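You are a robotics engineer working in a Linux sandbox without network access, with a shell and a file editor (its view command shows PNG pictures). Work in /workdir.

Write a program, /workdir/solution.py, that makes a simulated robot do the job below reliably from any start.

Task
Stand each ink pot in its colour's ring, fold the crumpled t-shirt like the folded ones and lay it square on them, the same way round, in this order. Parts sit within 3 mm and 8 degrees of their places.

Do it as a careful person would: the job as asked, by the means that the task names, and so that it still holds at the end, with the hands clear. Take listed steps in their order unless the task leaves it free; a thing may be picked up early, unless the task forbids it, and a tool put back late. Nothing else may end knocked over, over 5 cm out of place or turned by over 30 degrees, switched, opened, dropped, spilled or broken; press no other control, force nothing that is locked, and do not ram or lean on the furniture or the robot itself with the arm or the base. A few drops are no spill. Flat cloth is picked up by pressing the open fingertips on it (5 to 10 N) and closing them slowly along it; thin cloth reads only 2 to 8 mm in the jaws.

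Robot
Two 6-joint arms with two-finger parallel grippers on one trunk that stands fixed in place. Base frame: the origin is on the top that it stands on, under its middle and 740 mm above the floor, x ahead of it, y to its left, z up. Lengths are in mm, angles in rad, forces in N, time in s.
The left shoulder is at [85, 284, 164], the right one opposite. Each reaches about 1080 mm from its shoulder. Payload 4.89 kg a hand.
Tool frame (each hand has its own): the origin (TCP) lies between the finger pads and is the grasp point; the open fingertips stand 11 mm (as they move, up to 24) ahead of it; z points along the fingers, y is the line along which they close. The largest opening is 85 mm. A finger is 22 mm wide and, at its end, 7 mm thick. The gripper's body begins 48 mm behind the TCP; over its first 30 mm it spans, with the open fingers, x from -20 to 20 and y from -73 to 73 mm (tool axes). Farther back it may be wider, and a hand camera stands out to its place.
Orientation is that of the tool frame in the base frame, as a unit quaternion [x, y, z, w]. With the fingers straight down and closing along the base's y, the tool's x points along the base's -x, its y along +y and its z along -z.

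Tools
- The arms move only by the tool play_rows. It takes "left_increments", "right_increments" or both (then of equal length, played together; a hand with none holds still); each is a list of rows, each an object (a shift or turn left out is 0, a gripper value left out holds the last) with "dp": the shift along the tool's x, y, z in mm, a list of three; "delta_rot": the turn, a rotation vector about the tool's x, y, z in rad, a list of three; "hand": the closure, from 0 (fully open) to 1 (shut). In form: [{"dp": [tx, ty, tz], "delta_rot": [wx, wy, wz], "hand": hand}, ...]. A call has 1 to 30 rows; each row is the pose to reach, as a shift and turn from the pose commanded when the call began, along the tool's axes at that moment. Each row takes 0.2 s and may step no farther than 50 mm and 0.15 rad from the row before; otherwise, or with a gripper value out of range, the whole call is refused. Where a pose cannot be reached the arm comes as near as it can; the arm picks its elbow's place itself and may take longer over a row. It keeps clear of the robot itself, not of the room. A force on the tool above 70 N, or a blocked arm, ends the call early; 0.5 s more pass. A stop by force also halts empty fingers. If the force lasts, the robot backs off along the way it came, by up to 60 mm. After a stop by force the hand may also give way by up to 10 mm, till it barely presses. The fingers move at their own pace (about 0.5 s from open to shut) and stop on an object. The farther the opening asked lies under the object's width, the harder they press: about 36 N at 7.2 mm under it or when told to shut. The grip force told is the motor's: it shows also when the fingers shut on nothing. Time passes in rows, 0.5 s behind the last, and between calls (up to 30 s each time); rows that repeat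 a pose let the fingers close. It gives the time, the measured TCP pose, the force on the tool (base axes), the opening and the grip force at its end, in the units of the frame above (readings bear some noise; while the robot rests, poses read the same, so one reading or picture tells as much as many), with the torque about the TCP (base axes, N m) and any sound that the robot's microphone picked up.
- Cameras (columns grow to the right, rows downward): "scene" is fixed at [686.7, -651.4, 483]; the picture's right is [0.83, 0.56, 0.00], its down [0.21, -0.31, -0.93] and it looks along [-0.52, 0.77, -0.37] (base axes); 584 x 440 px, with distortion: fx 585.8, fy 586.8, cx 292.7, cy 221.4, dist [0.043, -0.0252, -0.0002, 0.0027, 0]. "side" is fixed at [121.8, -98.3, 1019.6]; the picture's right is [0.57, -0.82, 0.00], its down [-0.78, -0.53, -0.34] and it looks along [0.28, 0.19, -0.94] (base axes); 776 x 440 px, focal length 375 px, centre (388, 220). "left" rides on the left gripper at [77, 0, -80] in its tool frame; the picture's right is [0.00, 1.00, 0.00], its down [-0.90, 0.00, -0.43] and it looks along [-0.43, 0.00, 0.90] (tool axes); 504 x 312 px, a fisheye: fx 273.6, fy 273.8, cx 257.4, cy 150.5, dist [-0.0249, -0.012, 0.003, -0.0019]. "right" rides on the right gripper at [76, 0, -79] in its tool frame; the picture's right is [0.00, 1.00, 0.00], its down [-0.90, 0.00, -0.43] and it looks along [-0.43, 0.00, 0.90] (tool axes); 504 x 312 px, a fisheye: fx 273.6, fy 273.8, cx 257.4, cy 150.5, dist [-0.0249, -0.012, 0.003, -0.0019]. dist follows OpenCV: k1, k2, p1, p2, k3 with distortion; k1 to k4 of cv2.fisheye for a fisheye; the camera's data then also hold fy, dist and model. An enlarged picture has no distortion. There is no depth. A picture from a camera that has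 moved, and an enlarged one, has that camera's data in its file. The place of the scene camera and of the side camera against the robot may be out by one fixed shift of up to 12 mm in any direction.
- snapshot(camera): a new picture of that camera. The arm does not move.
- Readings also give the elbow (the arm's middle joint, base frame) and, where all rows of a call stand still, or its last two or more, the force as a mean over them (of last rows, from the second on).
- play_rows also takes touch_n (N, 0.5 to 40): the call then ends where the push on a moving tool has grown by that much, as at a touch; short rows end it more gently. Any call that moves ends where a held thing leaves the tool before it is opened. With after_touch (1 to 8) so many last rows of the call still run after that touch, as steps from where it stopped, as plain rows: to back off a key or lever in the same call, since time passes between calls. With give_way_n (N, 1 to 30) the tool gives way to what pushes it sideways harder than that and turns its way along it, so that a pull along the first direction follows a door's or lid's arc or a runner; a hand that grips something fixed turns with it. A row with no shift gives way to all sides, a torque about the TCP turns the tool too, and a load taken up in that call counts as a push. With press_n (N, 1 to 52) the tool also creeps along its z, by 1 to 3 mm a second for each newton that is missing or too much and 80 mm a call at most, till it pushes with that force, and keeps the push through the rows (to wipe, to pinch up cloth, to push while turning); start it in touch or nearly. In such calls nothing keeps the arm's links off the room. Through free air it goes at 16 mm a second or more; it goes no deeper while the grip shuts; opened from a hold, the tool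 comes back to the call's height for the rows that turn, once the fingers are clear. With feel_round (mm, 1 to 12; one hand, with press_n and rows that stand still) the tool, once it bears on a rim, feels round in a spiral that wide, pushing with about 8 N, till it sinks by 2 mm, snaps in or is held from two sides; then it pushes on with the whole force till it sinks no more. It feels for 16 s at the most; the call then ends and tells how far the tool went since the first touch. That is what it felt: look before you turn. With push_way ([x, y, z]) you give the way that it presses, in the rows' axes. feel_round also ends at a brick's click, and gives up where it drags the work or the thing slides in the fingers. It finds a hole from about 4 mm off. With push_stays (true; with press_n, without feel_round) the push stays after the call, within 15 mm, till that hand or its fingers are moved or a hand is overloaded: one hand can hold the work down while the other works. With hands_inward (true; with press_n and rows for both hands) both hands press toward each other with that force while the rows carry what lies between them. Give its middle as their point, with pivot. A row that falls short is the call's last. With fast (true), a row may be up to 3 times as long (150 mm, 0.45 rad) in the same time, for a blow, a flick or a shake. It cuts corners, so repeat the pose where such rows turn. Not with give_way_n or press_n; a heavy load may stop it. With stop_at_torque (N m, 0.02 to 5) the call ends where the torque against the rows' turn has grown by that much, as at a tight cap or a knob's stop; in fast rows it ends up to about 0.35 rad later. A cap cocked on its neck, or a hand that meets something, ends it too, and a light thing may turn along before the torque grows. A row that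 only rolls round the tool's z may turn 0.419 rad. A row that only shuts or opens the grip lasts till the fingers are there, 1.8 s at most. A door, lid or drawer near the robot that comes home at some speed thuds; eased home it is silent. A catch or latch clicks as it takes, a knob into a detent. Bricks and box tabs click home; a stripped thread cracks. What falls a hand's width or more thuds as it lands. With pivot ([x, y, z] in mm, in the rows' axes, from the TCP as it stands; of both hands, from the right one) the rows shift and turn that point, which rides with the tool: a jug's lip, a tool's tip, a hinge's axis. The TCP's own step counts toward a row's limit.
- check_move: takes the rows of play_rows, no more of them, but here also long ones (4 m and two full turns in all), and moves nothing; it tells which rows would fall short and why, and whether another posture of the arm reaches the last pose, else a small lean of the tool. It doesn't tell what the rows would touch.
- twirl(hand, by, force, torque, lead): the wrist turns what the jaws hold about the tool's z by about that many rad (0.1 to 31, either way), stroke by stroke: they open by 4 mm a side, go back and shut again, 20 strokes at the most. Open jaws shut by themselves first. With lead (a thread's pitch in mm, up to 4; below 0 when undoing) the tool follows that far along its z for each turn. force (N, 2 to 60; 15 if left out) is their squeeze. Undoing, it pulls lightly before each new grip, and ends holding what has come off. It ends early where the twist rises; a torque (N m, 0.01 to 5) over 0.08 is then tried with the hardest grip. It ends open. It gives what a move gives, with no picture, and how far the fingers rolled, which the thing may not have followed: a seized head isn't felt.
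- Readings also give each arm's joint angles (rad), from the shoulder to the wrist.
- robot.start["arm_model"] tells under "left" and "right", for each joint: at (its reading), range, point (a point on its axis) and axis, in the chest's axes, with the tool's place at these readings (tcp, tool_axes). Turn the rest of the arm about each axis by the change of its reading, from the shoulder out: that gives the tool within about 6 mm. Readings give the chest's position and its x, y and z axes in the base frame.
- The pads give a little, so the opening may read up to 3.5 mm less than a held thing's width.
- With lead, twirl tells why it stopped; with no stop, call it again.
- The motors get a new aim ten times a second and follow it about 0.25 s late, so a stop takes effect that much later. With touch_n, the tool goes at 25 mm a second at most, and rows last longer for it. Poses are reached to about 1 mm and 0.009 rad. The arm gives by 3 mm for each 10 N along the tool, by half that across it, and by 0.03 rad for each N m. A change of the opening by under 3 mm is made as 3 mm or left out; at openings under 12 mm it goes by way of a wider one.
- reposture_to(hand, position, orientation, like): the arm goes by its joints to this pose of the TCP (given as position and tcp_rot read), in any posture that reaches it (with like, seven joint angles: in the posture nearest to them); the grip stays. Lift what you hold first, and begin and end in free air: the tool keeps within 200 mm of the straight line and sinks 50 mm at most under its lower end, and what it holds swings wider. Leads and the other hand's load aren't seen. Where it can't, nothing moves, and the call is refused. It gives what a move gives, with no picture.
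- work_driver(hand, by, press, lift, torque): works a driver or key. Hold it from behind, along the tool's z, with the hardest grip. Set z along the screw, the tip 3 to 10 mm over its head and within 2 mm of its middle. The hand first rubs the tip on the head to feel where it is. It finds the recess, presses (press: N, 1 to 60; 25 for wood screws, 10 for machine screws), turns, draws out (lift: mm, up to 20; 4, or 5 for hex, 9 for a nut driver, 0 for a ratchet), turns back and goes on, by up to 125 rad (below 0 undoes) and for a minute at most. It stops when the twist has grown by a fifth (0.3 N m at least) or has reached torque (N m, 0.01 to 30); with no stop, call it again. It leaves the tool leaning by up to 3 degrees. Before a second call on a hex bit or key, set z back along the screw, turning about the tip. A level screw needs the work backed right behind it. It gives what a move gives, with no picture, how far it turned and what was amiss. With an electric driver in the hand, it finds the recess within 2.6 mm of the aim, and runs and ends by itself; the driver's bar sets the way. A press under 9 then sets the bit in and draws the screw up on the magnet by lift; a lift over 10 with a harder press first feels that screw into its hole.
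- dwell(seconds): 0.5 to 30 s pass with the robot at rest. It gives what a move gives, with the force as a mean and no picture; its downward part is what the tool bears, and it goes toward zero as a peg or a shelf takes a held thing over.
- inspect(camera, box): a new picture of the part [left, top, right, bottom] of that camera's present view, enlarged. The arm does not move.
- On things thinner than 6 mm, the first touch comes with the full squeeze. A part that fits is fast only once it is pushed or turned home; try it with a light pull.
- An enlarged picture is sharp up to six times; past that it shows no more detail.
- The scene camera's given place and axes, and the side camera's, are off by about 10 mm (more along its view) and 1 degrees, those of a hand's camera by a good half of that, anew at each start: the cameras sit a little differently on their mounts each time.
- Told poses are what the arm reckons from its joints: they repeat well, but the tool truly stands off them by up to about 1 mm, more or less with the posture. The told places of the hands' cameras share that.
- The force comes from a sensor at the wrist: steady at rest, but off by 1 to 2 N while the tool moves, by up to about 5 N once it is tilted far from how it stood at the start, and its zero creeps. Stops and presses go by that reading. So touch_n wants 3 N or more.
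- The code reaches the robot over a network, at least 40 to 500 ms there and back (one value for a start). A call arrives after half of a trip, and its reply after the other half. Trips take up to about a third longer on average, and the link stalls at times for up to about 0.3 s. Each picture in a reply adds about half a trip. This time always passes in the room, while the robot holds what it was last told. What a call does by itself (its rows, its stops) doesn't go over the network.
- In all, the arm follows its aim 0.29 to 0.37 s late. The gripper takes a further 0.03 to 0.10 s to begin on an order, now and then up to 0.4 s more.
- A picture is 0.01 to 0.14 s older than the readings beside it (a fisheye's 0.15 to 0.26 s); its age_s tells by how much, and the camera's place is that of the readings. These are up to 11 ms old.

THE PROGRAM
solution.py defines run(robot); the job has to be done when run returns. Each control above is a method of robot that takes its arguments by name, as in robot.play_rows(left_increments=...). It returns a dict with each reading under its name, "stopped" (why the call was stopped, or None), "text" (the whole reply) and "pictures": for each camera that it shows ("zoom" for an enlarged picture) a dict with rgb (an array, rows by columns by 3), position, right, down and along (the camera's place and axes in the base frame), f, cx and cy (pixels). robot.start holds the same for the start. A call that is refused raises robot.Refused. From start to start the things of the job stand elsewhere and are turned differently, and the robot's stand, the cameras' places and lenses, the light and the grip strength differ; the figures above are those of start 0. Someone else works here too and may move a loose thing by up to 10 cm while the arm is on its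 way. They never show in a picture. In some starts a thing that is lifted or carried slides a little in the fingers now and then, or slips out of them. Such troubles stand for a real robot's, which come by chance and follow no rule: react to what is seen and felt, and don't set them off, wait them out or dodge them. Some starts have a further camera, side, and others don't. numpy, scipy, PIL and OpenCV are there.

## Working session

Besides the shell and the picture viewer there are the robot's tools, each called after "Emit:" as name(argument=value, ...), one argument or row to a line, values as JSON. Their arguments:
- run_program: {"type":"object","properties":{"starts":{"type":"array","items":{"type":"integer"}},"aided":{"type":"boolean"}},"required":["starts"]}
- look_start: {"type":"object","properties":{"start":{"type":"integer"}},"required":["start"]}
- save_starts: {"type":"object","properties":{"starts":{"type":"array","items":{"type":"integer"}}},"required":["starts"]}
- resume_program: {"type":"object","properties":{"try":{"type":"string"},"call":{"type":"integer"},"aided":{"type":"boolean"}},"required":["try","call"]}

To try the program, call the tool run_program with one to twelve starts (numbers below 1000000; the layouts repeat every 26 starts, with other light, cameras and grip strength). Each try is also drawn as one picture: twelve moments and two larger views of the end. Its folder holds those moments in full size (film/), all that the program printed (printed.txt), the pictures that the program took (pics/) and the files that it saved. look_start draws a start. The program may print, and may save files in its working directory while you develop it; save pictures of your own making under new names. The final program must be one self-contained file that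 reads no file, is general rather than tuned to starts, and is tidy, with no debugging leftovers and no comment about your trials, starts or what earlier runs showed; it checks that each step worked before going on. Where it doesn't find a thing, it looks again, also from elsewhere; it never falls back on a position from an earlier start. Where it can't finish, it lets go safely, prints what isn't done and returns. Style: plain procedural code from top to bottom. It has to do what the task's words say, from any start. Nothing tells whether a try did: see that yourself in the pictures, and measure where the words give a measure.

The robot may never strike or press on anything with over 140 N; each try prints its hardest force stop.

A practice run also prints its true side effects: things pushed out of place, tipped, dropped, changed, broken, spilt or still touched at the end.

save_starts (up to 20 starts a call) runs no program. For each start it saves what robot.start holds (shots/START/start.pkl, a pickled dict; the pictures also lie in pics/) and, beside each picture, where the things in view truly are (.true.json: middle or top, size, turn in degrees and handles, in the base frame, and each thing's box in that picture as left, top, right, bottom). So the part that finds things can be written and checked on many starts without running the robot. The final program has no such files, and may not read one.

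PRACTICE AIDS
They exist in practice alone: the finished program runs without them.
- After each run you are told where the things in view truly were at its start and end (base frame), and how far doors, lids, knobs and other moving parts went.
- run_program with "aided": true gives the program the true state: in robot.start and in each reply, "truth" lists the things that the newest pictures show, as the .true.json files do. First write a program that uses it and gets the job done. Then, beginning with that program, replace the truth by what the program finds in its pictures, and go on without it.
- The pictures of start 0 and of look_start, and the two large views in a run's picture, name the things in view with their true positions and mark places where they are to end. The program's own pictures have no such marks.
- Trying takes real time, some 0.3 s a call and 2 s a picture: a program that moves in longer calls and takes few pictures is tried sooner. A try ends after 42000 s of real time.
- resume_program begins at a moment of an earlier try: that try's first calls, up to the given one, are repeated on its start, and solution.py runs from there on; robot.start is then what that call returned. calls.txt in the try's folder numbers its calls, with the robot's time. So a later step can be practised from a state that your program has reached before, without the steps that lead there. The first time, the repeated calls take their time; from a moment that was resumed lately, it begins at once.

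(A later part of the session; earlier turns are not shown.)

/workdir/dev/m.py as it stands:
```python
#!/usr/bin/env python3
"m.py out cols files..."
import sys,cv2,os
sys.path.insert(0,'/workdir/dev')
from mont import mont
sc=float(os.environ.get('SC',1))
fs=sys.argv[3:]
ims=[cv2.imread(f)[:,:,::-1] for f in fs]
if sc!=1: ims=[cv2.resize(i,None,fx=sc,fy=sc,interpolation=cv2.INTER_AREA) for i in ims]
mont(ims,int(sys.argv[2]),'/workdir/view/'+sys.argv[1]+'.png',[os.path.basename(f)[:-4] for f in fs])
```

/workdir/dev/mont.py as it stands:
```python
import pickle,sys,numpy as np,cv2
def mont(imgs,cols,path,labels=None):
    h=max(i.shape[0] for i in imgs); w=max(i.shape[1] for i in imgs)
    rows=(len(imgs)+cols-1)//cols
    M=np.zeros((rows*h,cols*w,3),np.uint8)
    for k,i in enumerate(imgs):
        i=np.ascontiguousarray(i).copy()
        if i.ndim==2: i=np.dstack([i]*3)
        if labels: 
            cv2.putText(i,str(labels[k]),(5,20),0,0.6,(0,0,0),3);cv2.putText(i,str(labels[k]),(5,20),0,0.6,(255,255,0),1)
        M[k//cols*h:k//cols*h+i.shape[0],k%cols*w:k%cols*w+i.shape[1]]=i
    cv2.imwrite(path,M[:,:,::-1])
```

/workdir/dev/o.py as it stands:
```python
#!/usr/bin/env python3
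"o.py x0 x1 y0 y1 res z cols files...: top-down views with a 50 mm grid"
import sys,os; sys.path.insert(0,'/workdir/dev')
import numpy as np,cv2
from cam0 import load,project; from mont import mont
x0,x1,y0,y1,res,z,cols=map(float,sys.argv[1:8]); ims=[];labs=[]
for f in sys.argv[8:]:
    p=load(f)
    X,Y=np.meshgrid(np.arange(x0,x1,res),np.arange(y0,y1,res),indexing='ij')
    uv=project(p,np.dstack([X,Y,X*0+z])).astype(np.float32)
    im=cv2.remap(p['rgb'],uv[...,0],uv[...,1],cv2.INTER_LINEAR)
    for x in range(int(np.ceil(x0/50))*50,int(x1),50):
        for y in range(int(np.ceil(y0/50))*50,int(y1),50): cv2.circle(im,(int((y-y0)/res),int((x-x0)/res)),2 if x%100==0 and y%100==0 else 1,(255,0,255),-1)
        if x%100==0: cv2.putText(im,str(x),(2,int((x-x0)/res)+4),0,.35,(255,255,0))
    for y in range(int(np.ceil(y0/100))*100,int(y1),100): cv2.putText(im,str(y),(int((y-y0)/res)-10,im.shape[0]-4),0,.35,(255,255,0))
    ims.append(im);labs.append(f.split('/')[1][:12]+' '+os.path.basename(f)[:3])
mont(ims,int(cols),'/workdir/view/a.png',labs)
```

View /workdir/view/a.png

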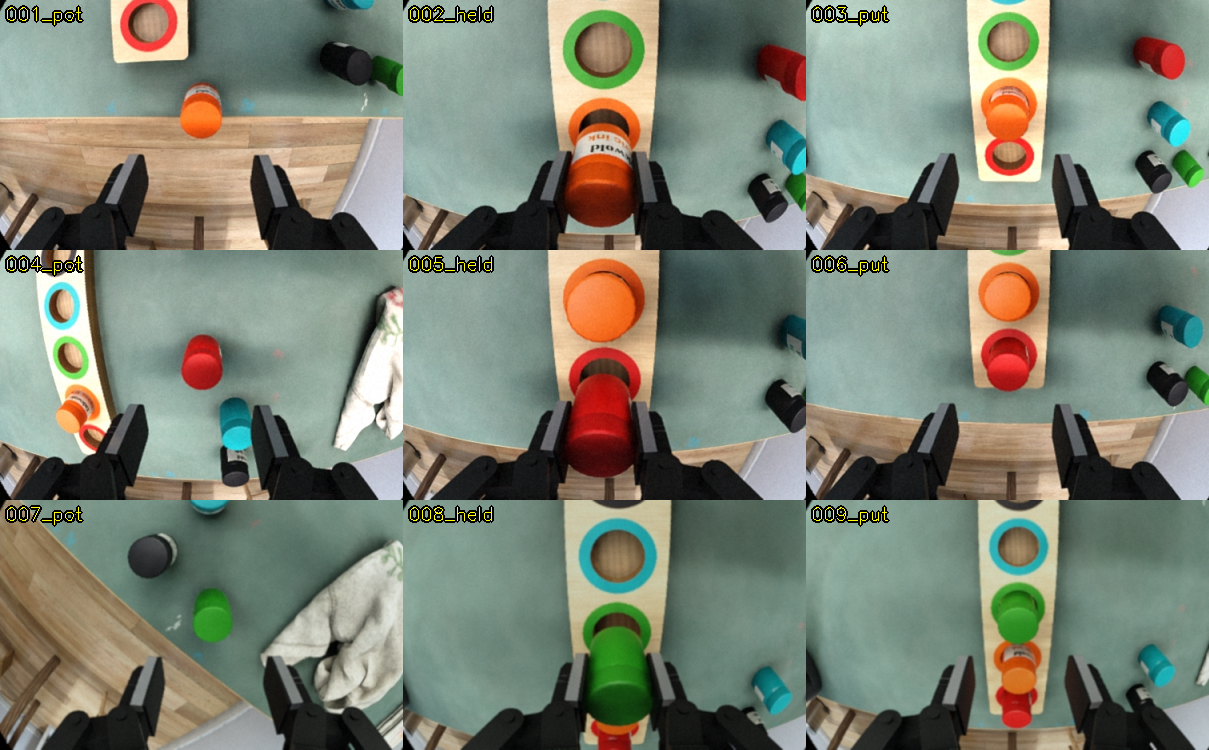

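```bash
cd /workdir; grep -l "left the tool" runs/*/log.txt runs/*/calls.txt runs/*/printed.txt 2>/dev/null; grep -h "left the tool" runs/*/log.txt | cut -c1-250; echo; for r in runs/019_start27 runs/019_start53 runs/019_start79 runs/019_start105 runs/007_start1; do echo $r; grep -h "held off\|^pot" $r/log.txt | tr '\n' ';'; echo; done; head -20 runs/019_start27/calls.txt; cat runs/019_start27/log.txt | head -12 | cut -c1-220
```

```text
runs/006_start17/log.txt
runs/006_start6/log.txt
runs/019_start79/log.txt
  #12 t=39.8 real=173 rows=13  r:[269, -3, 124] err=209.3 F=[0.1, -0.6, 0.0] w=0.0 g=21.0 stopped in row 7 (right hand): the held thing left the tool; the commanded pose is now the 
  #14 t=40.1 real=190 rows=13  r:[433, -31, 125] err=152.4 F=[0.7, 0.0, -0.2] w=0.0 g=18.5 stopped in row 8 (right hand): the held thing left the tool; the commanded pose is now the 
  #77 t=67.8 real=467 rows=12  l:[386, 348, 158] err=240.5 F=[0.5, 0.2, -1.0] w=0.0 g=0.1 r:[397, 4, 161] err=239.6 F=[0.5, 0.4, -0.9] w=1.5 g=21.2 stopped in row 7 (left hand): the held thing left the tool; the commanded pose is now the  

runs/019_start27
pot orange left 0 0 50.5 55.5;held off [-0.4, -0.1, -17.9];pot red left 0 0 67.3 56.2;held off [0.1, 0.2, -17.7];pot green left 45 0 53.6 54.6;held off [0.2, -0.1, -18.1];pot black right 0 0 73.7 90.4;held off [0.3, -0.6, -18.5];pot teal right -180 180 121.0 91.0;held off [-0.4, -0.7, -18.2];
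runs/019_start53
pot orange left 0 0 50.7 55.8;held off [-0.1, 0.4, -18.1];pot red left 0 0 67.3 56.2;held off [0.1, 0.3, -17.4];pot green left 45 0 53.6 54.6;held off [-0.4, 0.6, -17.2];pot black right 0 0 73.7 90.4;held off [0.1, 0.2, -18.5];pot teal right -180 180 121.0 91.0;held off [-0.9, -0.1, -18.3];
runs/019_start79
pot orange left 0 0 50.5 55.5;held off [32.4, -63.8, -119.8];pot orange left 0 0 50.5 55.5;held off [32.7, -63.6, -99.8];pot orange left 0 0 50.5 55.5;held off [32.7, -63.6, -99.8];pot orange left 0 0 50.5 55.5;held off [32.7, -63.6, -99.8];pot orange left 0 0 50.5 55.5;held off [32.5, -63.9, -100.8];pot orange left 0 0 50.5 55.5;held off [32.5, -63.9, -100.8];pot orange left 0 0 50.5 55.5;held off [32.5, -63.9, -100.8];pot orange left 0 0 50.5 55.5;held off [32.5, -63.7, -100.7];pot orange left 0 0 50.5 55.5;held off [32.5, -63.7, -100.7];
runs/019_start105
pot orange left 0 0 50.5 55.5;held off [-0.2, -0.2, -17.7];pot red left 0 0 67.3 56.2;held off [-0.9, 0.4, -18.5];pot green left 45 0 53.6 54.6;held off [0.6, 0.1, -16.8];pot black right 0 0 73.7 90.4;held off [216.2, 223.7, -53.9];pot black right 15 0 52.3 90.4;held off [-0.1, -0.3, -16.9];pot teal right -180 180 121.0 91.0;held off [87.8, 86.5, -98.7];pot teal right -180 180 121.0 91.0;held off [81.7, 84.6, -98.5];pot teal right -180 180 121.0 91.0;held off [75.4, 83.3, -98.1];pot teal right -180 180 121.0 91.0;held off [69.6, 81.3, -96.9];
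runs/007_start1
pot orange left 0 0 50.7 55.8;held off [0.1, -0.7, -18.4];pot red left 0 0 67.3 56.5;held off [-0.8, -0.0, -17.7];pot green left 45 0 53.6 55.0;held off [0.8, -0.5, -17.6];pot black right 0 0 73.7 91.0;held off [0.4, -1.2, -18.7];pot teal right -180 180 119.6 91.0;held off [-1.4, -0.7, -18.5];
1 3.0 s play_rows
2 3.2 s snapshot
3 5.8 s play_rows
4 7.6 s play_rows
5 9.8 s play_rows
6 10.1 s snapshot
7 12.8 s play_rows
8 14.4 s play_rows
9 14.7 s snapshot
10 16.9 s play_rows
11 17.2 s snapshot
12 19.7 s play_rows
13 21.6 s play_rows
14 24.0 s play_rows
15 24.3 s snapshot
16 27.0 s play_rows
17 28.6 s play_rows
18 28.9 s snapshot
19 31.4 s play_rows
20 31.7 s snapshot
VARIANT 1
pot orange left 0 0 50.5 55.5
  #1 t=3.0 real=9 rows=9  l:[558, -133, 125] err=0.5 F=[-0.5, 0.4, 0.2] w=55.4 g=0.0  
  #3 t=5.8 real=21 rows=7  l:[558, -134, 42] err=0.9 F=[-0.4, -0.0, 0.4] w=55.4 g=0.2  
  #4 t=7.6 real=30 rows=1  l:[557, -134, 42] err=0.3 F=[-0.8, -0.4, 0.3] w=32.0 g=32.7  
  #5 t=9.8 real=44 rows=6  l:[431, -176, 79] err=0.9 F=[-0.4, -0.2, 0.2] w=32.0 g=32.5  
held off [-0.4, -0.1, -17.9]
  #7 t=12.8 real=60 rows=5 {'touch_n': 6} l:[432, -176, 47] err=7.1 F=[-0.1, -0.1, 1.7] w=32.0 g=32.6 stopped in row 5 (left hand): the force on the tool changed by as much as was asked; the c 
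  #8 t=14.4 real=66 rows=3  l:[432, -176, 125] err=0.4 F=[0.5, 0.1, -0.5] w=50.3 g=0.0  
pot red left 0 0 67.3 56.2
  #10 t=16.9 real=76 rows=4  l:[378, -41, 125] err=0.9 F=[0.1, -0.5, 0.5] w=55.8 g=0.1  
  #12 t=19.7 real=86 rows=7  l:[378, -41, 42] err=0.1 F=[-0.3, -0.4, 0.5] w=55.8 g=0.1  
```

```bash
cd /workdir; python3 dev/o.py 130 520 20 420 1.3 10 4 runs/006_start{0,4,6,7,8,10,13,17}/my/001_heap.png
```

```text
(no output)
```

View /workdir/view/a.png

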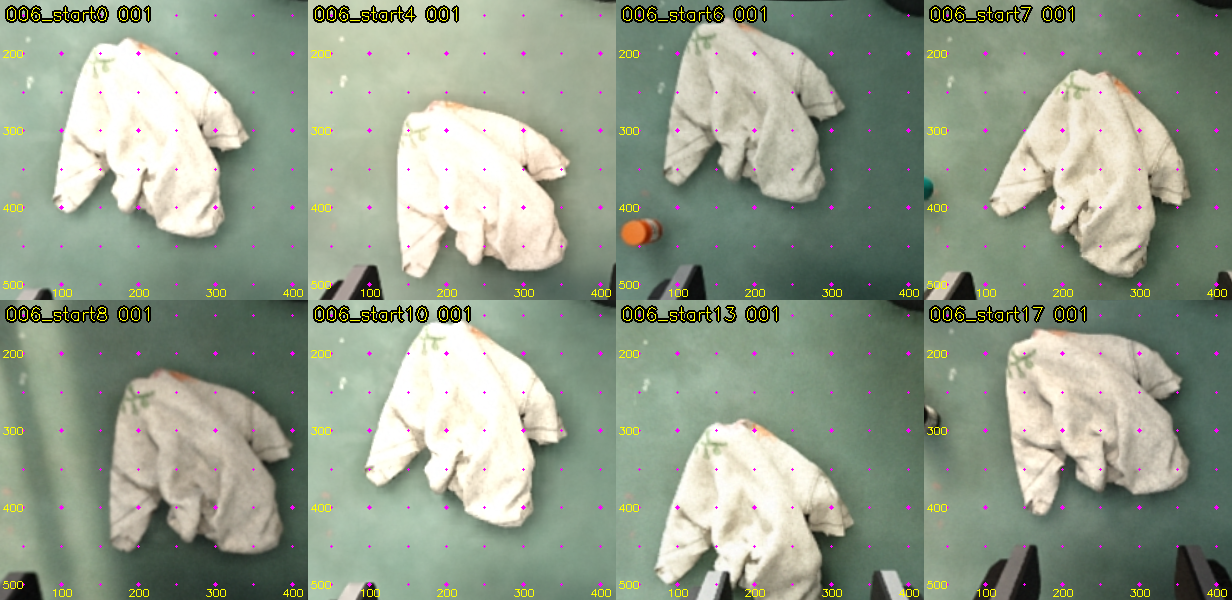

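```bash
cd /workdir; head -16 runs/019_start79/log.txt | cut -c1-200; echo; grep -A8 "pot black" runs/019_start105/log.txt | head -22 | cut -c1-200;  grep -A8 "pot teal" runs/019_start105/log.txt | head -12 | cut -c1-200; echo; grep -B6 -A3 "left the tool" runs/006_start6/log.txt | cut -c1-220;  grep -B3 "left the tool" runs/019_start79/log.txt | cut -c1-220; python3 dev/m.py a 3 runs/019_start79/my/00[1-4]*.png runs/019_start105/my/01[01]*.png runs/019_start105/my/01[6-8]*.png; python3 - <<'EOF'
import cv2
a=cv2.imread('/workdir/view/a.png'); cv2.imwrite('/workdir/view/a.png',cv2.resize(a,None,fx=.75,fy=.75,interpolation=cv2.INTER_AREA))
EOF
```

```text
VARIANT 3
pot orange left 0 0 50.5 55.5
  #1 t=3.5 real=10 rows=13  l:[525, -70, 145] err=74.2 F=[0.6, 0.4, 0.0] w=55.2 g=0.0  
  #3 t=4.7 real=16 rows=8  l:[525, -69, 145] err=125.2 F=[0.4, 0.1, -0.1] w=55.2 g=0.0  
  #4 t=6.2 real=21 rows=3  l:[525, -69, 145] err=125.2 F=[0.4, 0.1, -0.1] w=37.2 g=0.0  
  #5 t=7.1 real=25 rows=6  l:[525, -69, 145] err=157.0 F=[0.4, 0.1, -0.2] w=37.2 g=0.0  
held off [32.4, -63.8, -119.8]
  #7 t=8.4 real=31 rows=2  l:[525, -70, 125] err=0.2 F=[0.3, 0.4, -0.1] w=50.4 g=0.0  
pot orange left 0 0 50.5 55.5
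  #9 t=10.4 real=42 rows=2  l:[525, -70, 125] err=71.6 F=[0.5, 0.4, 0.3] w=55.2 g=0.1  
  #11 t=11.6 real=47 rows=8  l:[525, -70, 125] err=109.4 F=[0.6, 0.1, 0.1] w=55.2 g=0.0  
  #12 t=12.5 real=51 rows=3  l:[525, -70, 125] err=109.5 F=[0.4, 0.4, 0.1] w=37.2 g=0.2  
  #13 t=13.4 real=54 rows=6  l:[525, -70, 125] err=149.3 F=[0.5, 0.4, 0.1] w=37.2 g=0.1  
held off [32.7, -63.6, -99.8]
  #15 t=14.9 real=61 rows=2  l:[525, -70, 125] err=0.2 F=[0.3, 0.4, 0.0] w=50.4 g=0.1  
pot orange left 0 0 50.5 55.5

pot black right 0 0 73.7 90.4
  #28 t=50.7 real=209 rows=12  l:[261, 357, 299] err=2.5 F=[0.2, -0.4, 0.0] w=50.8 g=0.1  
  #29 t=52.9 real=215 rows=6  r:[510, -6, 125] err=0.6 F=[0.4, 0.0, 0.3] w=55.2 g=0.0  
  #31 t=55.9 real=227 rows=7  r:[511, -5, 42] err=0.9 F=[-0.1, -0.3, 0.6] w=55.2 g=0.0  
  #32 t=57.1 real=230 rows=1  r:[510, -5, 42] err=0.6 F=[0.2, -0.1, 0.0] w=0.0 g=16.9  
  #33 t=60.3 real=241 rows=10  r:[269, -177, 79] err=1.4 F=[0.2, -0.2, 0.4] w=0.0 g=17.7  
held off [216.2, 223.7, -53.9]
  #35 t=62.8 real=250 rows=2  r:[269, -177, 124] err=0.7 F=[0.3, 0.1, 0.1] w=49.9 g=0.1  
pot black right 15 0 52.3 90.4
  #37 t=66.2 real=263 rows=7  r:[484, 47, 124] err=1.2 F=[0.5, -0.1, 0.4] w=55.2 g=0.1  
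  #39 t=69.2 real=277 rows=7  r:[485, 46, 41] err=0.8 F=[0.1, -0.2, 0.7] w=55.2 g=0.1  
  #40 t=71.0 real=285 rows=1  r:[486, 47, 42] err=0.6 F=[-0.2, -0.4, 0.4] w=31.6 g=22.7  
  #41 t=74.0 real=302 rows=10  r:[268, -178, 79] err=1.5 F=[0.0, -0.6, 0.2] w=31.6 g=22.7  
held off [-0.1, -0.3, -16.9]
  #43 t=77.3 real=320 rows=5 {'touch_n': 6} r:[269, -176, 46] err=6.5 F=[0.1, 0.4, 1.1] w=31.6 g=22.8 stopped in row 5 (right hand): the force on the tool changed by as much as was asked; the  
  #44 t=78.9 real=329 rows=3  r:[269, -176, 125] err=0.4 F=[0.6, -0.1, 0.1] w=50.8 g=0.0  
pot teal right -180 180 121.0 91.0
pot teal right -180 180 121.0 91.0
  #46 t=83.0 real=345 rows=22  r:[354, -95, 125] err=126.1 F=[0.1, -0.5, 0.2] w=55.5 g=0.0  
  #48 t=84.7 real=353 rows=18  r:[355, -94, 124] err=149.7 F=[0.1, -0.5, 0.3] w=55.5 g=0.1  
  #49 t=86.6 real=361 rows=12  r:[357, -94, 124] err=148.8 F=[0.1, -0.3, 0.3] w=0.0 g=17.9  
  #50 t=87.8 real=367 rows=18  r:[358, -94, 124] err=100.6 F=[0.1, -0.4, 0.3] w=0.0 g=17.9  
held off [87.8, 86.5, -98.7]
  #52 t=90.2 real=377 rows=13  r:[359, -94, 124] err=1.7 F=[0.0, -0.4, 0.3] w=49.9 g=0.1  
pot teal right -180 180 121.0 91.0
  #54 t=92.4 real=386 rows=12  r:[361, -93, 124] err=120.9 F=[0.2, -0.5, 0.7] w=54.9 g=0.1  
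  #56 t=94.2 real=394 rows=18  r:[362, -92, 124] err=144.8 F=[0.5, -0.2, 0.5] w=54.9 g=0.1  
  #57 t=96.1 real=399 rows=12  r:[363, -92, 124] err=143.7 F=[0.1, -0.4, 0.2] w=0.0 g=17.1  
  #58 t=97.2 real=404 rows=18  r:[364, -92, 124] err=104.4 F=[0.4, -0.4, 0.2] w=0.0 g=16.9  

  #9 t=25.9 real=121 rows=5  r:[492, -63, 125] err=1.2 F=[0.6, -0.3, -0.4] w=55.6 g=0.1  
  #10 t=30.1 real=142 rows=12  r:[376, -175, 76] err=0.8 F=[0.6, 0.1, 0.0] w=31.6 g=25.9  
  #11 t=32.7 real=158 rows=5 {'touch_n': 6} r:[377, -175, 47] err=7.2 F=[0.3, -0.3, 1.1] w=31.6 g=25.8 stopped in row 5 (right hand): the force on the tool changed by as much as was asked; the  
  #12 t=34.4 real=166 rows=3  r:[377, -175, 125] err=0.3 F=[0.6, -0.2, -0.3] w=50.4 g=0.1  
pot orange (np.float64(129.88554589603092), 'right', 0, 0, np.float64(70.03570517957252), np.float64(91.0))
  #13 t=36.8 real=176 rows=5  r:[432, 43, 125] err=0.8 F=[0.3, -0.6, -0.1] w=55.6 g=0.0  
  #14 t=40.1 real=190 rows=13  r:[433, -31, 125] err=152.4 F=[0.7, 0.0, -0.2] w=0.0 g=18.5 stopped in row 8 (right hand): the held thing left the tool; the commanded pose is now the 
  #15 t=48.0 real=225 rows=21 {'touch_n': 6} r:[432, -175, 40] err=0.5 F=[0.8, -0.2, 0.7] w=0.0 g=19.3  
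  #16 t=49.8 real=234 rows=3  r:[432, -175, 125] err=0.4 F=[0.5, 0.1, -0.1] w=50.0 g=0.0  
pot red (np.float64(130.69176690854067), 'right', 0, 0, np.float64(140.91131963046828), np.float64(91.0))
   travel room -12.3
  #75 t=61.7 real=257 rows=10  l:[517, -37, 142] err=410.1 F=[-0.4, -0.3, -0.7] w=50.4 g=0.0 r:[604, -35, 248] err=301.2 F=[0.4, 0.4, -0.6] w=85.1 g=0.0  
  #76 t=65.8 real=394 rows=14  l:[356, 335, 32] err=6.4 F=[3.6, -3.0, 17.2] w=9.9 g=13.4 r:[469, 171, 28] err=2.1 F=[-1.2, 2.9, 6.1] w=2.0 g=21.0  
  #77 t=67.8 real=467 rows=12  l:[386, 348, 158] err=240.5 F=[0.5, 0.2, -1.0] w=0.0 g=0.1 r:[397, 4, 161] err=239.6 F=[0.5, 0.4, -0.9] w=1.5 g=21.2 stopped in row 7 (left hand): the held thing left the tool; the commande
```

View /workdir/view/a.png

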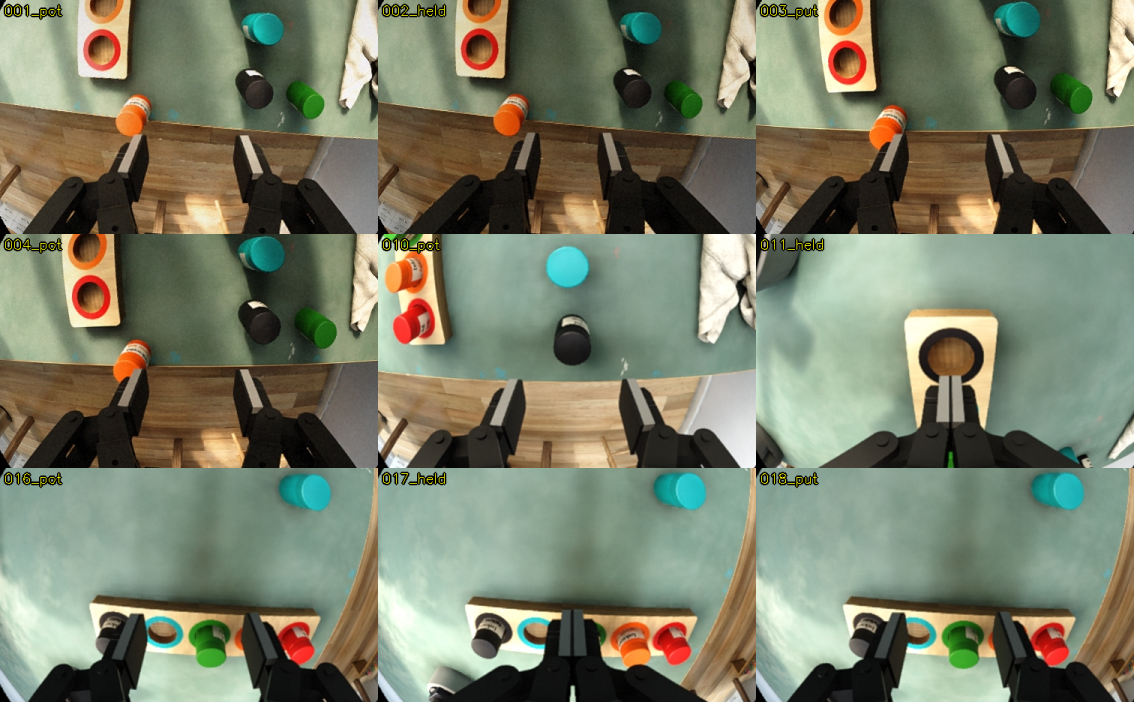

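```bash
cd /workdir; grep -B8 -A3 "left the tool" runs/006_start17/log.txt | cut -c1-200; cat runs/006_start6/printed.txt | head; ls runs/006_start6/film; SC=0.7 python3 dev/m.py a 3 runs/006_start6/film/*0[4-6]*.png runs/006_start17/film/*0[4-6]*.png
```

```text
  #5 t=14.2 real=60 rows=9  r:[540, -421, 300] err=0.8 F=[-0.2, -0.2, 0.2] w=49.9 g=0.0  
  #6 t=17.9 real=74 rows=13  l:[196, -173, 126] err=5.5 F=[0.4, 0.2, 0.0] w=55.2 g=0.1  
  #7 t=20.4 real=85 rows=11  l:[193, -177, 68] err=128.9 F=[0.2, 0.1, -0.5] w=31.7 g=24.9  
  #8 t=23.3 real=101 rows=17 {'touch_n': 6} l:[232, -176, 61] err=92.4 F=[0.7, -0.1, 2.7] w=31.7 g=24.7 stopped in row 7 (left hand): the force on the tool changed by as much as was asked; the c 
  #9 t=25.1 real=109 rows=4  l:[231, -176, 124] err=1.6 F=[0.0, 0.3, -0.4] w=50.4 g=0.1  
pot green (np.float64(128.54268741695898), 'right', 0, 0, np.float64(134.05968819895114), 87.99350635659934)
  #10 t=29.2 real=125 rows=15  l:[540, 420, 300] err=0.7 F=[0.0, 0.2, 0.0] w=50.4 g=0.0  
  #11 t=32.7 real=138 rows=12  r:[263, 7, 124] err=0.6 F=[0.6, -0.2, 0.0] w=55.2 g=0.1  
  #12 t=39.8 real=173 rows=13  r:[269, -3, 124] err=209.3 F=[0.1, -0.6, 0.0] w=0.0 g=21.0 stopped in row 7 (right hand): the held thing left the tool; the commanded pose is now the 
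  #13 t=49.5 real=219 rows=28 {'touch_n': 6} r:[377, -175, 40] err=0.6 F=[-0.4, -0.3, 0.7] w=0.0 g=20.0  
  #14 t=51.0 real=226 rows=3  r:[377, -176, 125] err=0.7 F=[0.4, -0.2, -0.1] w=49.9 g=0.0  
pot orange (np.float64(124.25707266765001), 'right', 75, 0, np.float64(51.550647974511804), np.float64(91.0))
00_0s.png
01_15s.png
02_22s.png
03_37s.png
04_57s.png
05_64s.png
06_78s.png
07_82s.png
08_89s.png
09_94s.png
10_100s.png
11_101s.png
```

View /workdir/view/a.png

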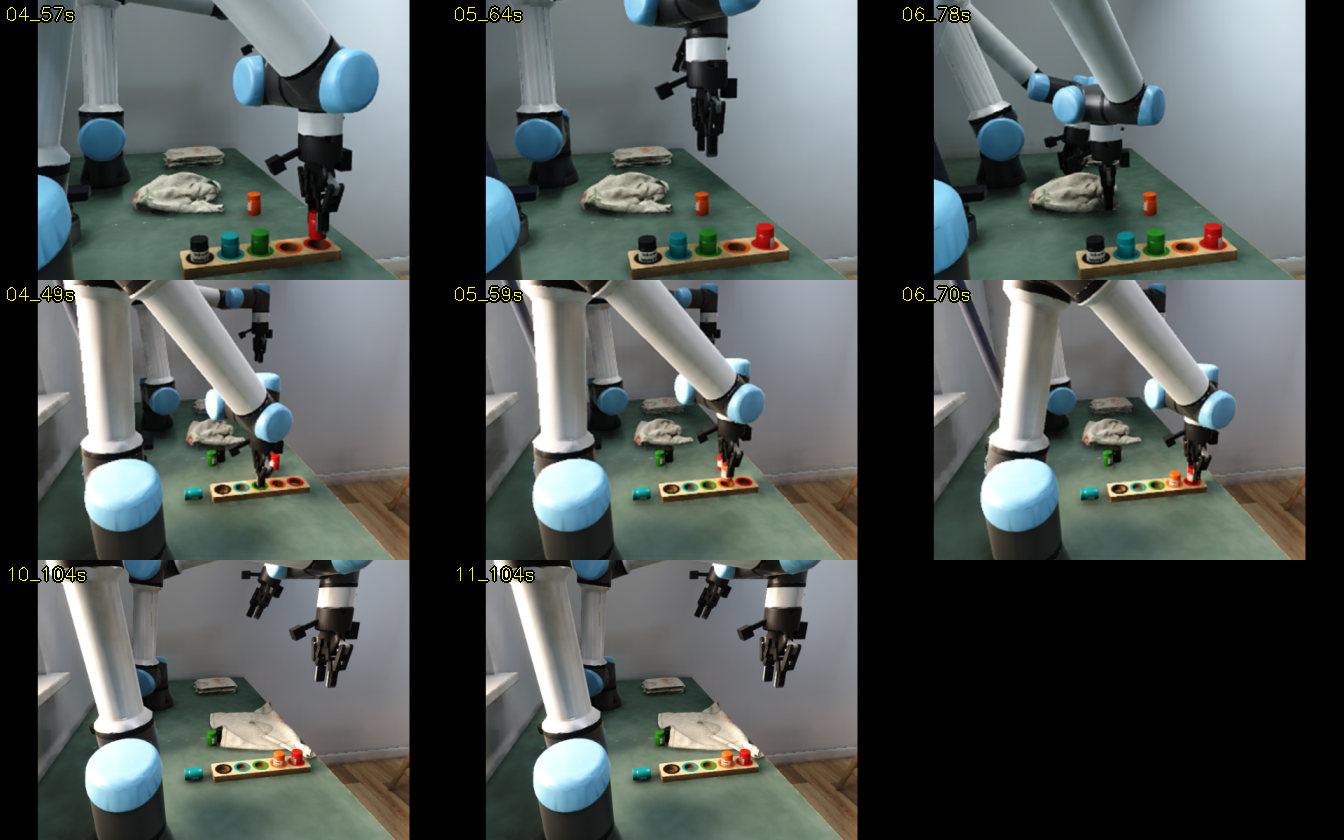

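```bash
cd /workdir; python3 dev/o.py 70 590 -110 390 1.3 4 3 runs/025_start1/my/002_top.png runs/026_start1/my/00[2-4]_top.png runs/024_start1/my/*top.png runs/007_start1/my/*top.png; ls runs/007_start1/my | tail -8
```

```text
014_held.json
014_held.png
015_put.json
015_put.png
016_heap.json
016_heap.png
017_top.json
017_top.png
```

View /workdir/view/a.png

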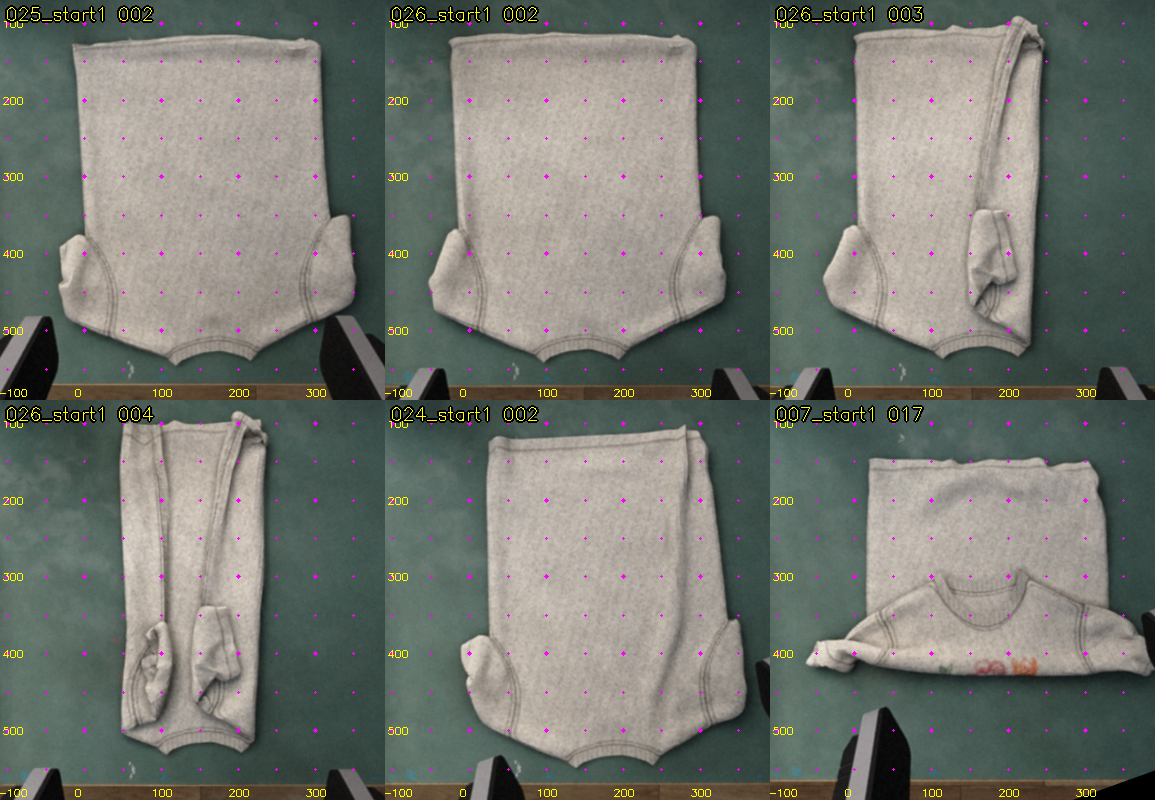

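```bash
cd /workdir; python3 dev/o.py 50 590 -130 470 2 4 4 runs/006_start{0,4,6,7,8,10,13,17,18,19,20,26}/my/006_top.png; sed -n '/^def run/,$p' runs/007_start1/solution.py | cut -c1-250; grep -v "pic" runs/007_start1/log.txt | tail -12 | cut -c1-250;  sed -n '/^def run/,$p' runs/006_start0/solution.py | cut -c1-250
```

```text
def run(robot):
    begin(robot); true_pots(robot)
    move({'left': [way(*dev_cam_pose([400, 260, 450], 30))], 'right': [way([450, -120, 200], down(45))]})
    dev_snap('left', 'heap'); t = true_shirt('heap')
    a = heading(t['own_corners'][3] - t['own_corners'][2]) + 65.2
    f = lambda q: t['centre'][:2] + spin(UP, a)[:2, :2] @ (np.array(q, float) - [307, 216])
    dev_pinch({'left': pinch_pose('left', f((303, 320)), a + 25, 1), 'right': pinch_pose('right', f((378, 120)), a - 10, 1)}, 48)
    def pair(x, yc, span, z, **kw):
        out = {}
        for h, s in (('left', 1), ('right', -1)):
            p = np.array([x, yc + s * span / 2, z]); out[h] = way(p, leaning(h, p, 0), **kw)
        return out
    def go(*ws, **kw):
        return move({h: [w[h] for w in ws] for h in HANDS}, **kw)
    go({h: way(pose(h)[0] + [0, 0, 45], pose(h)[1]) for h in HANDS}, pair(370, 190, 340, 250), pair(400, 170, 410, 400))
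    go(*[pair(x, 170, 410, z, step=149) for x, z in ((290, 390), (175, 370), (175, 300), (225, 215), (285, 140), (345, 80), (390, 45), (410, 36))], fast=True)
    move({h: [way(*pose(h), 45)] for h in HANDS})
    top_look('left', (290, 170), extra=way([500, -250, 300], down(45)), yaw=20)
  #45 t=67.7 real=278 rows=3  r:[324, -174, 125] err=0.6 F=[0.1, -0.1, 0.2] w=50.4 g=0.0  
  #47 t=71.9 real=299 rows=17  l:[431, 277, 345] err=0.6 F=[-0.4, -0.1, 0.6] w=50.4 g=0.1 r:[450, -120, 200] err=0.4 F=[0.0, -0.4, 0.1] w=50.4 g=0.0  
heap TRUTH open 0.29 top 67.0 {'centre': [393, 237, 21], 'own_corners': [[435, 238, 3], [442, 261, 2], [363, 328, 1], [515, 174, 2]], 'neck': [404, 188, 1]} {}
pinch left [354.5, 333.8, 25.0] room 74.0 pitch 0
pinch right [492.4, 170.7, 25.0] room 74.0 pitch 0
  #49 t=75.1 real=317 rows=7  l:[354, 333, 96] err=1.1 F=[0.1, -0.8, -0.1] w=47.6 g=0.0 r:[492, 171, 96] err=0.7 F=[0.1, -0.6, 0.3] w=47.6 g=0.1  
  #50 t=87.7 real=847 rows=8  l:[355, 334, 27] err=1.3 F=[0.9, -0.8, 2.9] w=6.0 g=13.1 r:[493, 170, 27] err=1.9 F=[0.9, -0.4, 4.9] w=6.0 g=4.5  
  #51 t=90.6 real=969 rows=11  l:[401, 375, 399] err=1.6 F=[0.0, -2.4, -0.5] w=5.2 g=30.8 r:[401, -34, 398] err=2.3 F=[0.1, 1.9, -0.7] w=6.4 g=5.3  
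  #52 t=92.9 real=1073 rows=8 {'fast': True} l:[410, 374, 36] err=1.3 F=[-0.4, -2.2, -0.3] w=5.2 g=30.4 r:[410, -35, 37] err=1.0 F=[-0.4, 1.6, 0.3] w=6.4 g=5.2  
  #53 t=95.1 real=1145 rows=1  l:[411, 374, 36] err=1.3 F=[-0.1, -0.9, 0.0] w=45.2 g=0.3 r:[410, -35, 36] err=1.1 F=[-0.4, -0.3, 0.3] w=45.6 g=0.3  
  #54 t=98.0 real=1202 rows=10  l:[353, 182, 414] err=0.2 F=[-0.2, -0.6, 0.7] w=85.2 g=0.1 r:[500, -249, 300] err=1.0 F=[0.1, -0.3, -0.2] w=45.6 g=0.1  
top TRUTH open 0.64 top 33.0 {'centre': [331, 168, 7], 'own_corners': [[145, 13, 4], [159, 299, 2], [405, 380, 7], [421, -60, 4]], 'neck': [307, 162, 6]} {}
def run(robot):
    STATE['robot'] = robot; STATE['reading'] = robot.start; note_truth(robot.start); STATE['ncall'] = 0; true_frame()
    k = [0, 4, 6, 7, 8, 10, 13, 17, 18, 19, 20, 26].index(START)
    mode = ['press', 'blind', 'touch'][k % 3]; seam = k >= 9; shake = k % 4
    log('VARIANT', mode, 'seam', seam, 'shake', shake)
    true_pots(robot)
    move({'left': [way(*dev_cam_pose([400, 260, 450], 0))], 'right': [way([400, -100, 200], down(0))]})
    dev_snap('left', 'heap'); t = true_shirt('heap')
    a = heading(t['own_corners'][3] - t['own_corners'][2]) + 65.2
    f = lambda q: t['centre'][:2] + spin(UP, a)[:2, :2] @ (np.array(q, float) - [307, 216])
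    if seam: G = {'left': pinch_pose('left', f((272, 290)), a + 30), 'right': pinch_pose('right', f((315, 125)), a - 10)}
    else: G = {'left': pinch_pose('left', f((303, 320)), a + 25), 'right': pinch_pose('right', f((378, 120)), a - 10)}
    op = {'left': 42, 'right': 42 if seam else 55}
    move({h: [way(p + 90 * UP, R, op[h])] for h, (p, R) in G.items()})
    if mode == 'press':
        move({h: [way(p + 8 * UP, R, step=35)] for h, (p, R) in G.items()})
        play({h: [pose(h) + (g,) for g in (op[h], op[h], op[h], op[h], 20, 0)] for h in G}, press_n=7)
    elif mode == 'blind':
        move({h: [way(p + 10 * UP, R, step=35), way(p - 0.5 * UP, R, step=6), way(p + 1.5 * UP, R, 0, rows=4), way(p + 1.5 * UP, R, 0)] for h, (p, R) in G.items()})
    else:
        move({h: [way(p + 12 * UP, R, step=35)] for h, (p, R) in G.items()})
        for h, (p, R) in G.items():
            play({h: [(p + z * UP, R, None) for z in (7, 2, -3, -7)] + [(p - 6 * UP, R, 20), (p - 5 * UP, R, 0)]}, touch_n=4, after_touch=2)
    def pair(x, yc, span, z, **kw):
        out = {}
        for h, s in (('left', 1), ('right', -1)):
            p = np.array([x, yc + s * span / 2, z]); out[h] = way(p, leaning(h, p, 0), **kw)
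        return out
    def go(*ws, **kw):
        return move({h: [w[h] for w in ws] for h in HANDS}, **kw)
    s0 = 300 if seam else 400
    go({h: way(pose(h)[0] + [15, 0, 50], pose(h)[1]) for h in HANDS}, pair(400, 170, s0 - 60, 250), pair(420, 140, s0, 450))
    dev_snap('scene', 'hang0'); true_shirt('hang')
    move({h: [way(pose(h)[0] + [0, s * 90, 0], pose(h)[1], step=5)] for h, s in (('left', 1), ('right', -1))}, touch_n=3.5)
    span = pose('left')[0][1] - pose('right')[0][1]; log('span', span)
    dev_snap('scene', 'hang1'); dev_snap('side', 'hang1'); true_shirt('taut')
    span -= 15; yc = span / 2 - 115
    if shake == 1: go(*[pair(420, yc, span, z, step=140) for z in (540, 540, 430, 430, 540, 540, 450)], fast=True)
    if shake == 2: go(*[pair(x, yc, span, 450, step=140) for x in (520, 520, 400, 400, 520, 520, 420)], fast=True)
    if shake in (1, 2): dev_snap('scene', 'hang2'); true_shirt('shaken')
    if shake == 3: go(pair(420, yc, span, 430, step=140), pair(280, yc, span, 400, step=140), pair(280, yc, span, 330, step=140), pair(380, yc, span, 200, step=140), pair(480, yc, span, 100, step=100), pair(550, yc, span, 40, step=50), fast=True)
    else: go(pair(240, yc, span, 420), pair(260, yc, span, 370), pair(400, yc, span, 190, step=40), pair(550, yc, span, 40, step=40))
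    dev_snap('scene', 'laid')
    move({h: [way(*pose(h), 45), way(pose(h)[0] + [0, 0, 90], pose(h)[1]), way(*dev_cam_pose([400, 150, 520], 0), 85) if h == 'left' else way([500, -250, 300], down(0))] for h in HANDS})
    dev_snap('left', 'top'); dev_zoom('left', [110, 10, 400, 260], 'top'); dev_snap('scene', 'end'); true_shirt('laid')Traceback (most recent call last):
  File "/workdir/dev/o.py", line 8, in <module>
    p=load(f)
  File "/workdir/dev/cam0.py", line 38, in load
    p = json.load(open(png[:-4]+'.json'))
                  ~~~~^^^^^^^^^^^^^^^^^^
FileNotFoundError: [Errno 2] No such file or directory: 'runs/006_start4/my/006_top.json'
```

View /workdir/view/a.png

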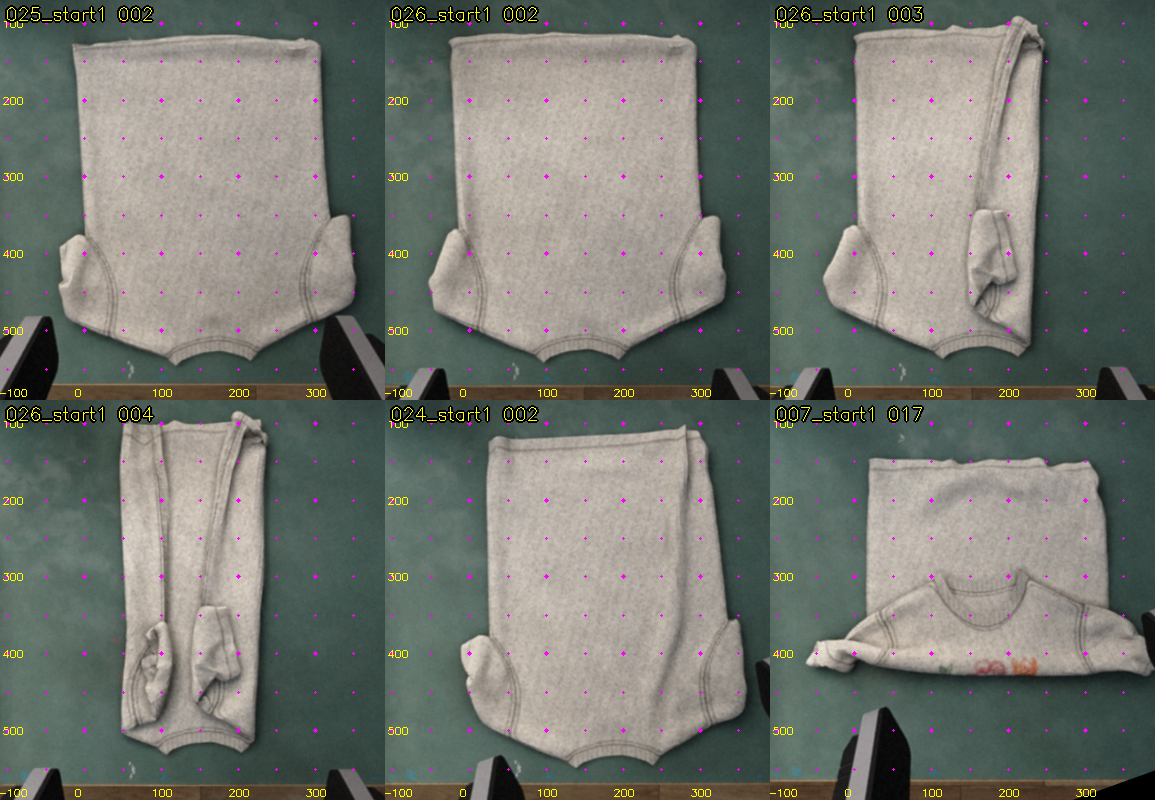

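```bash
cd /workdir; python3 dev/o.py 50 620 -130 470 2 4 4 $(for s in 0 4 6 7 8 10 13 17 18 19 20 26; do ls runs/006_start$s/my/*top.png | head -1; done); grep -h "VARIANT\|^span" runs/006_start{0,4,6,7,8,10,13,17,18,19,20,26}/log.txt | tr '\n' ';'
```

```text
VARIANT press seam False shake 0;span 429.2;VARIANT blind seam False shake 1;span 426.4;VARIANT touch seam False shake 2;span 425.4;VARIANT press seam False shake 3;span 418.7;VARIANT blind seam False shake 0;span 422.1;VARIANT touch seam False shake 1;span 420.7;VARIANT press seam False shake 2;span 420.8;VARIANT blind seam False shake 3;span 421.1;VARIANT touch seam False shake 0;span 416.9;VARIANT press seam True shake 1;span 304.7;VARIANT blind seam True shake 2;span 307.5;VARIANT touch seam True shake 3;span 304.4;
```

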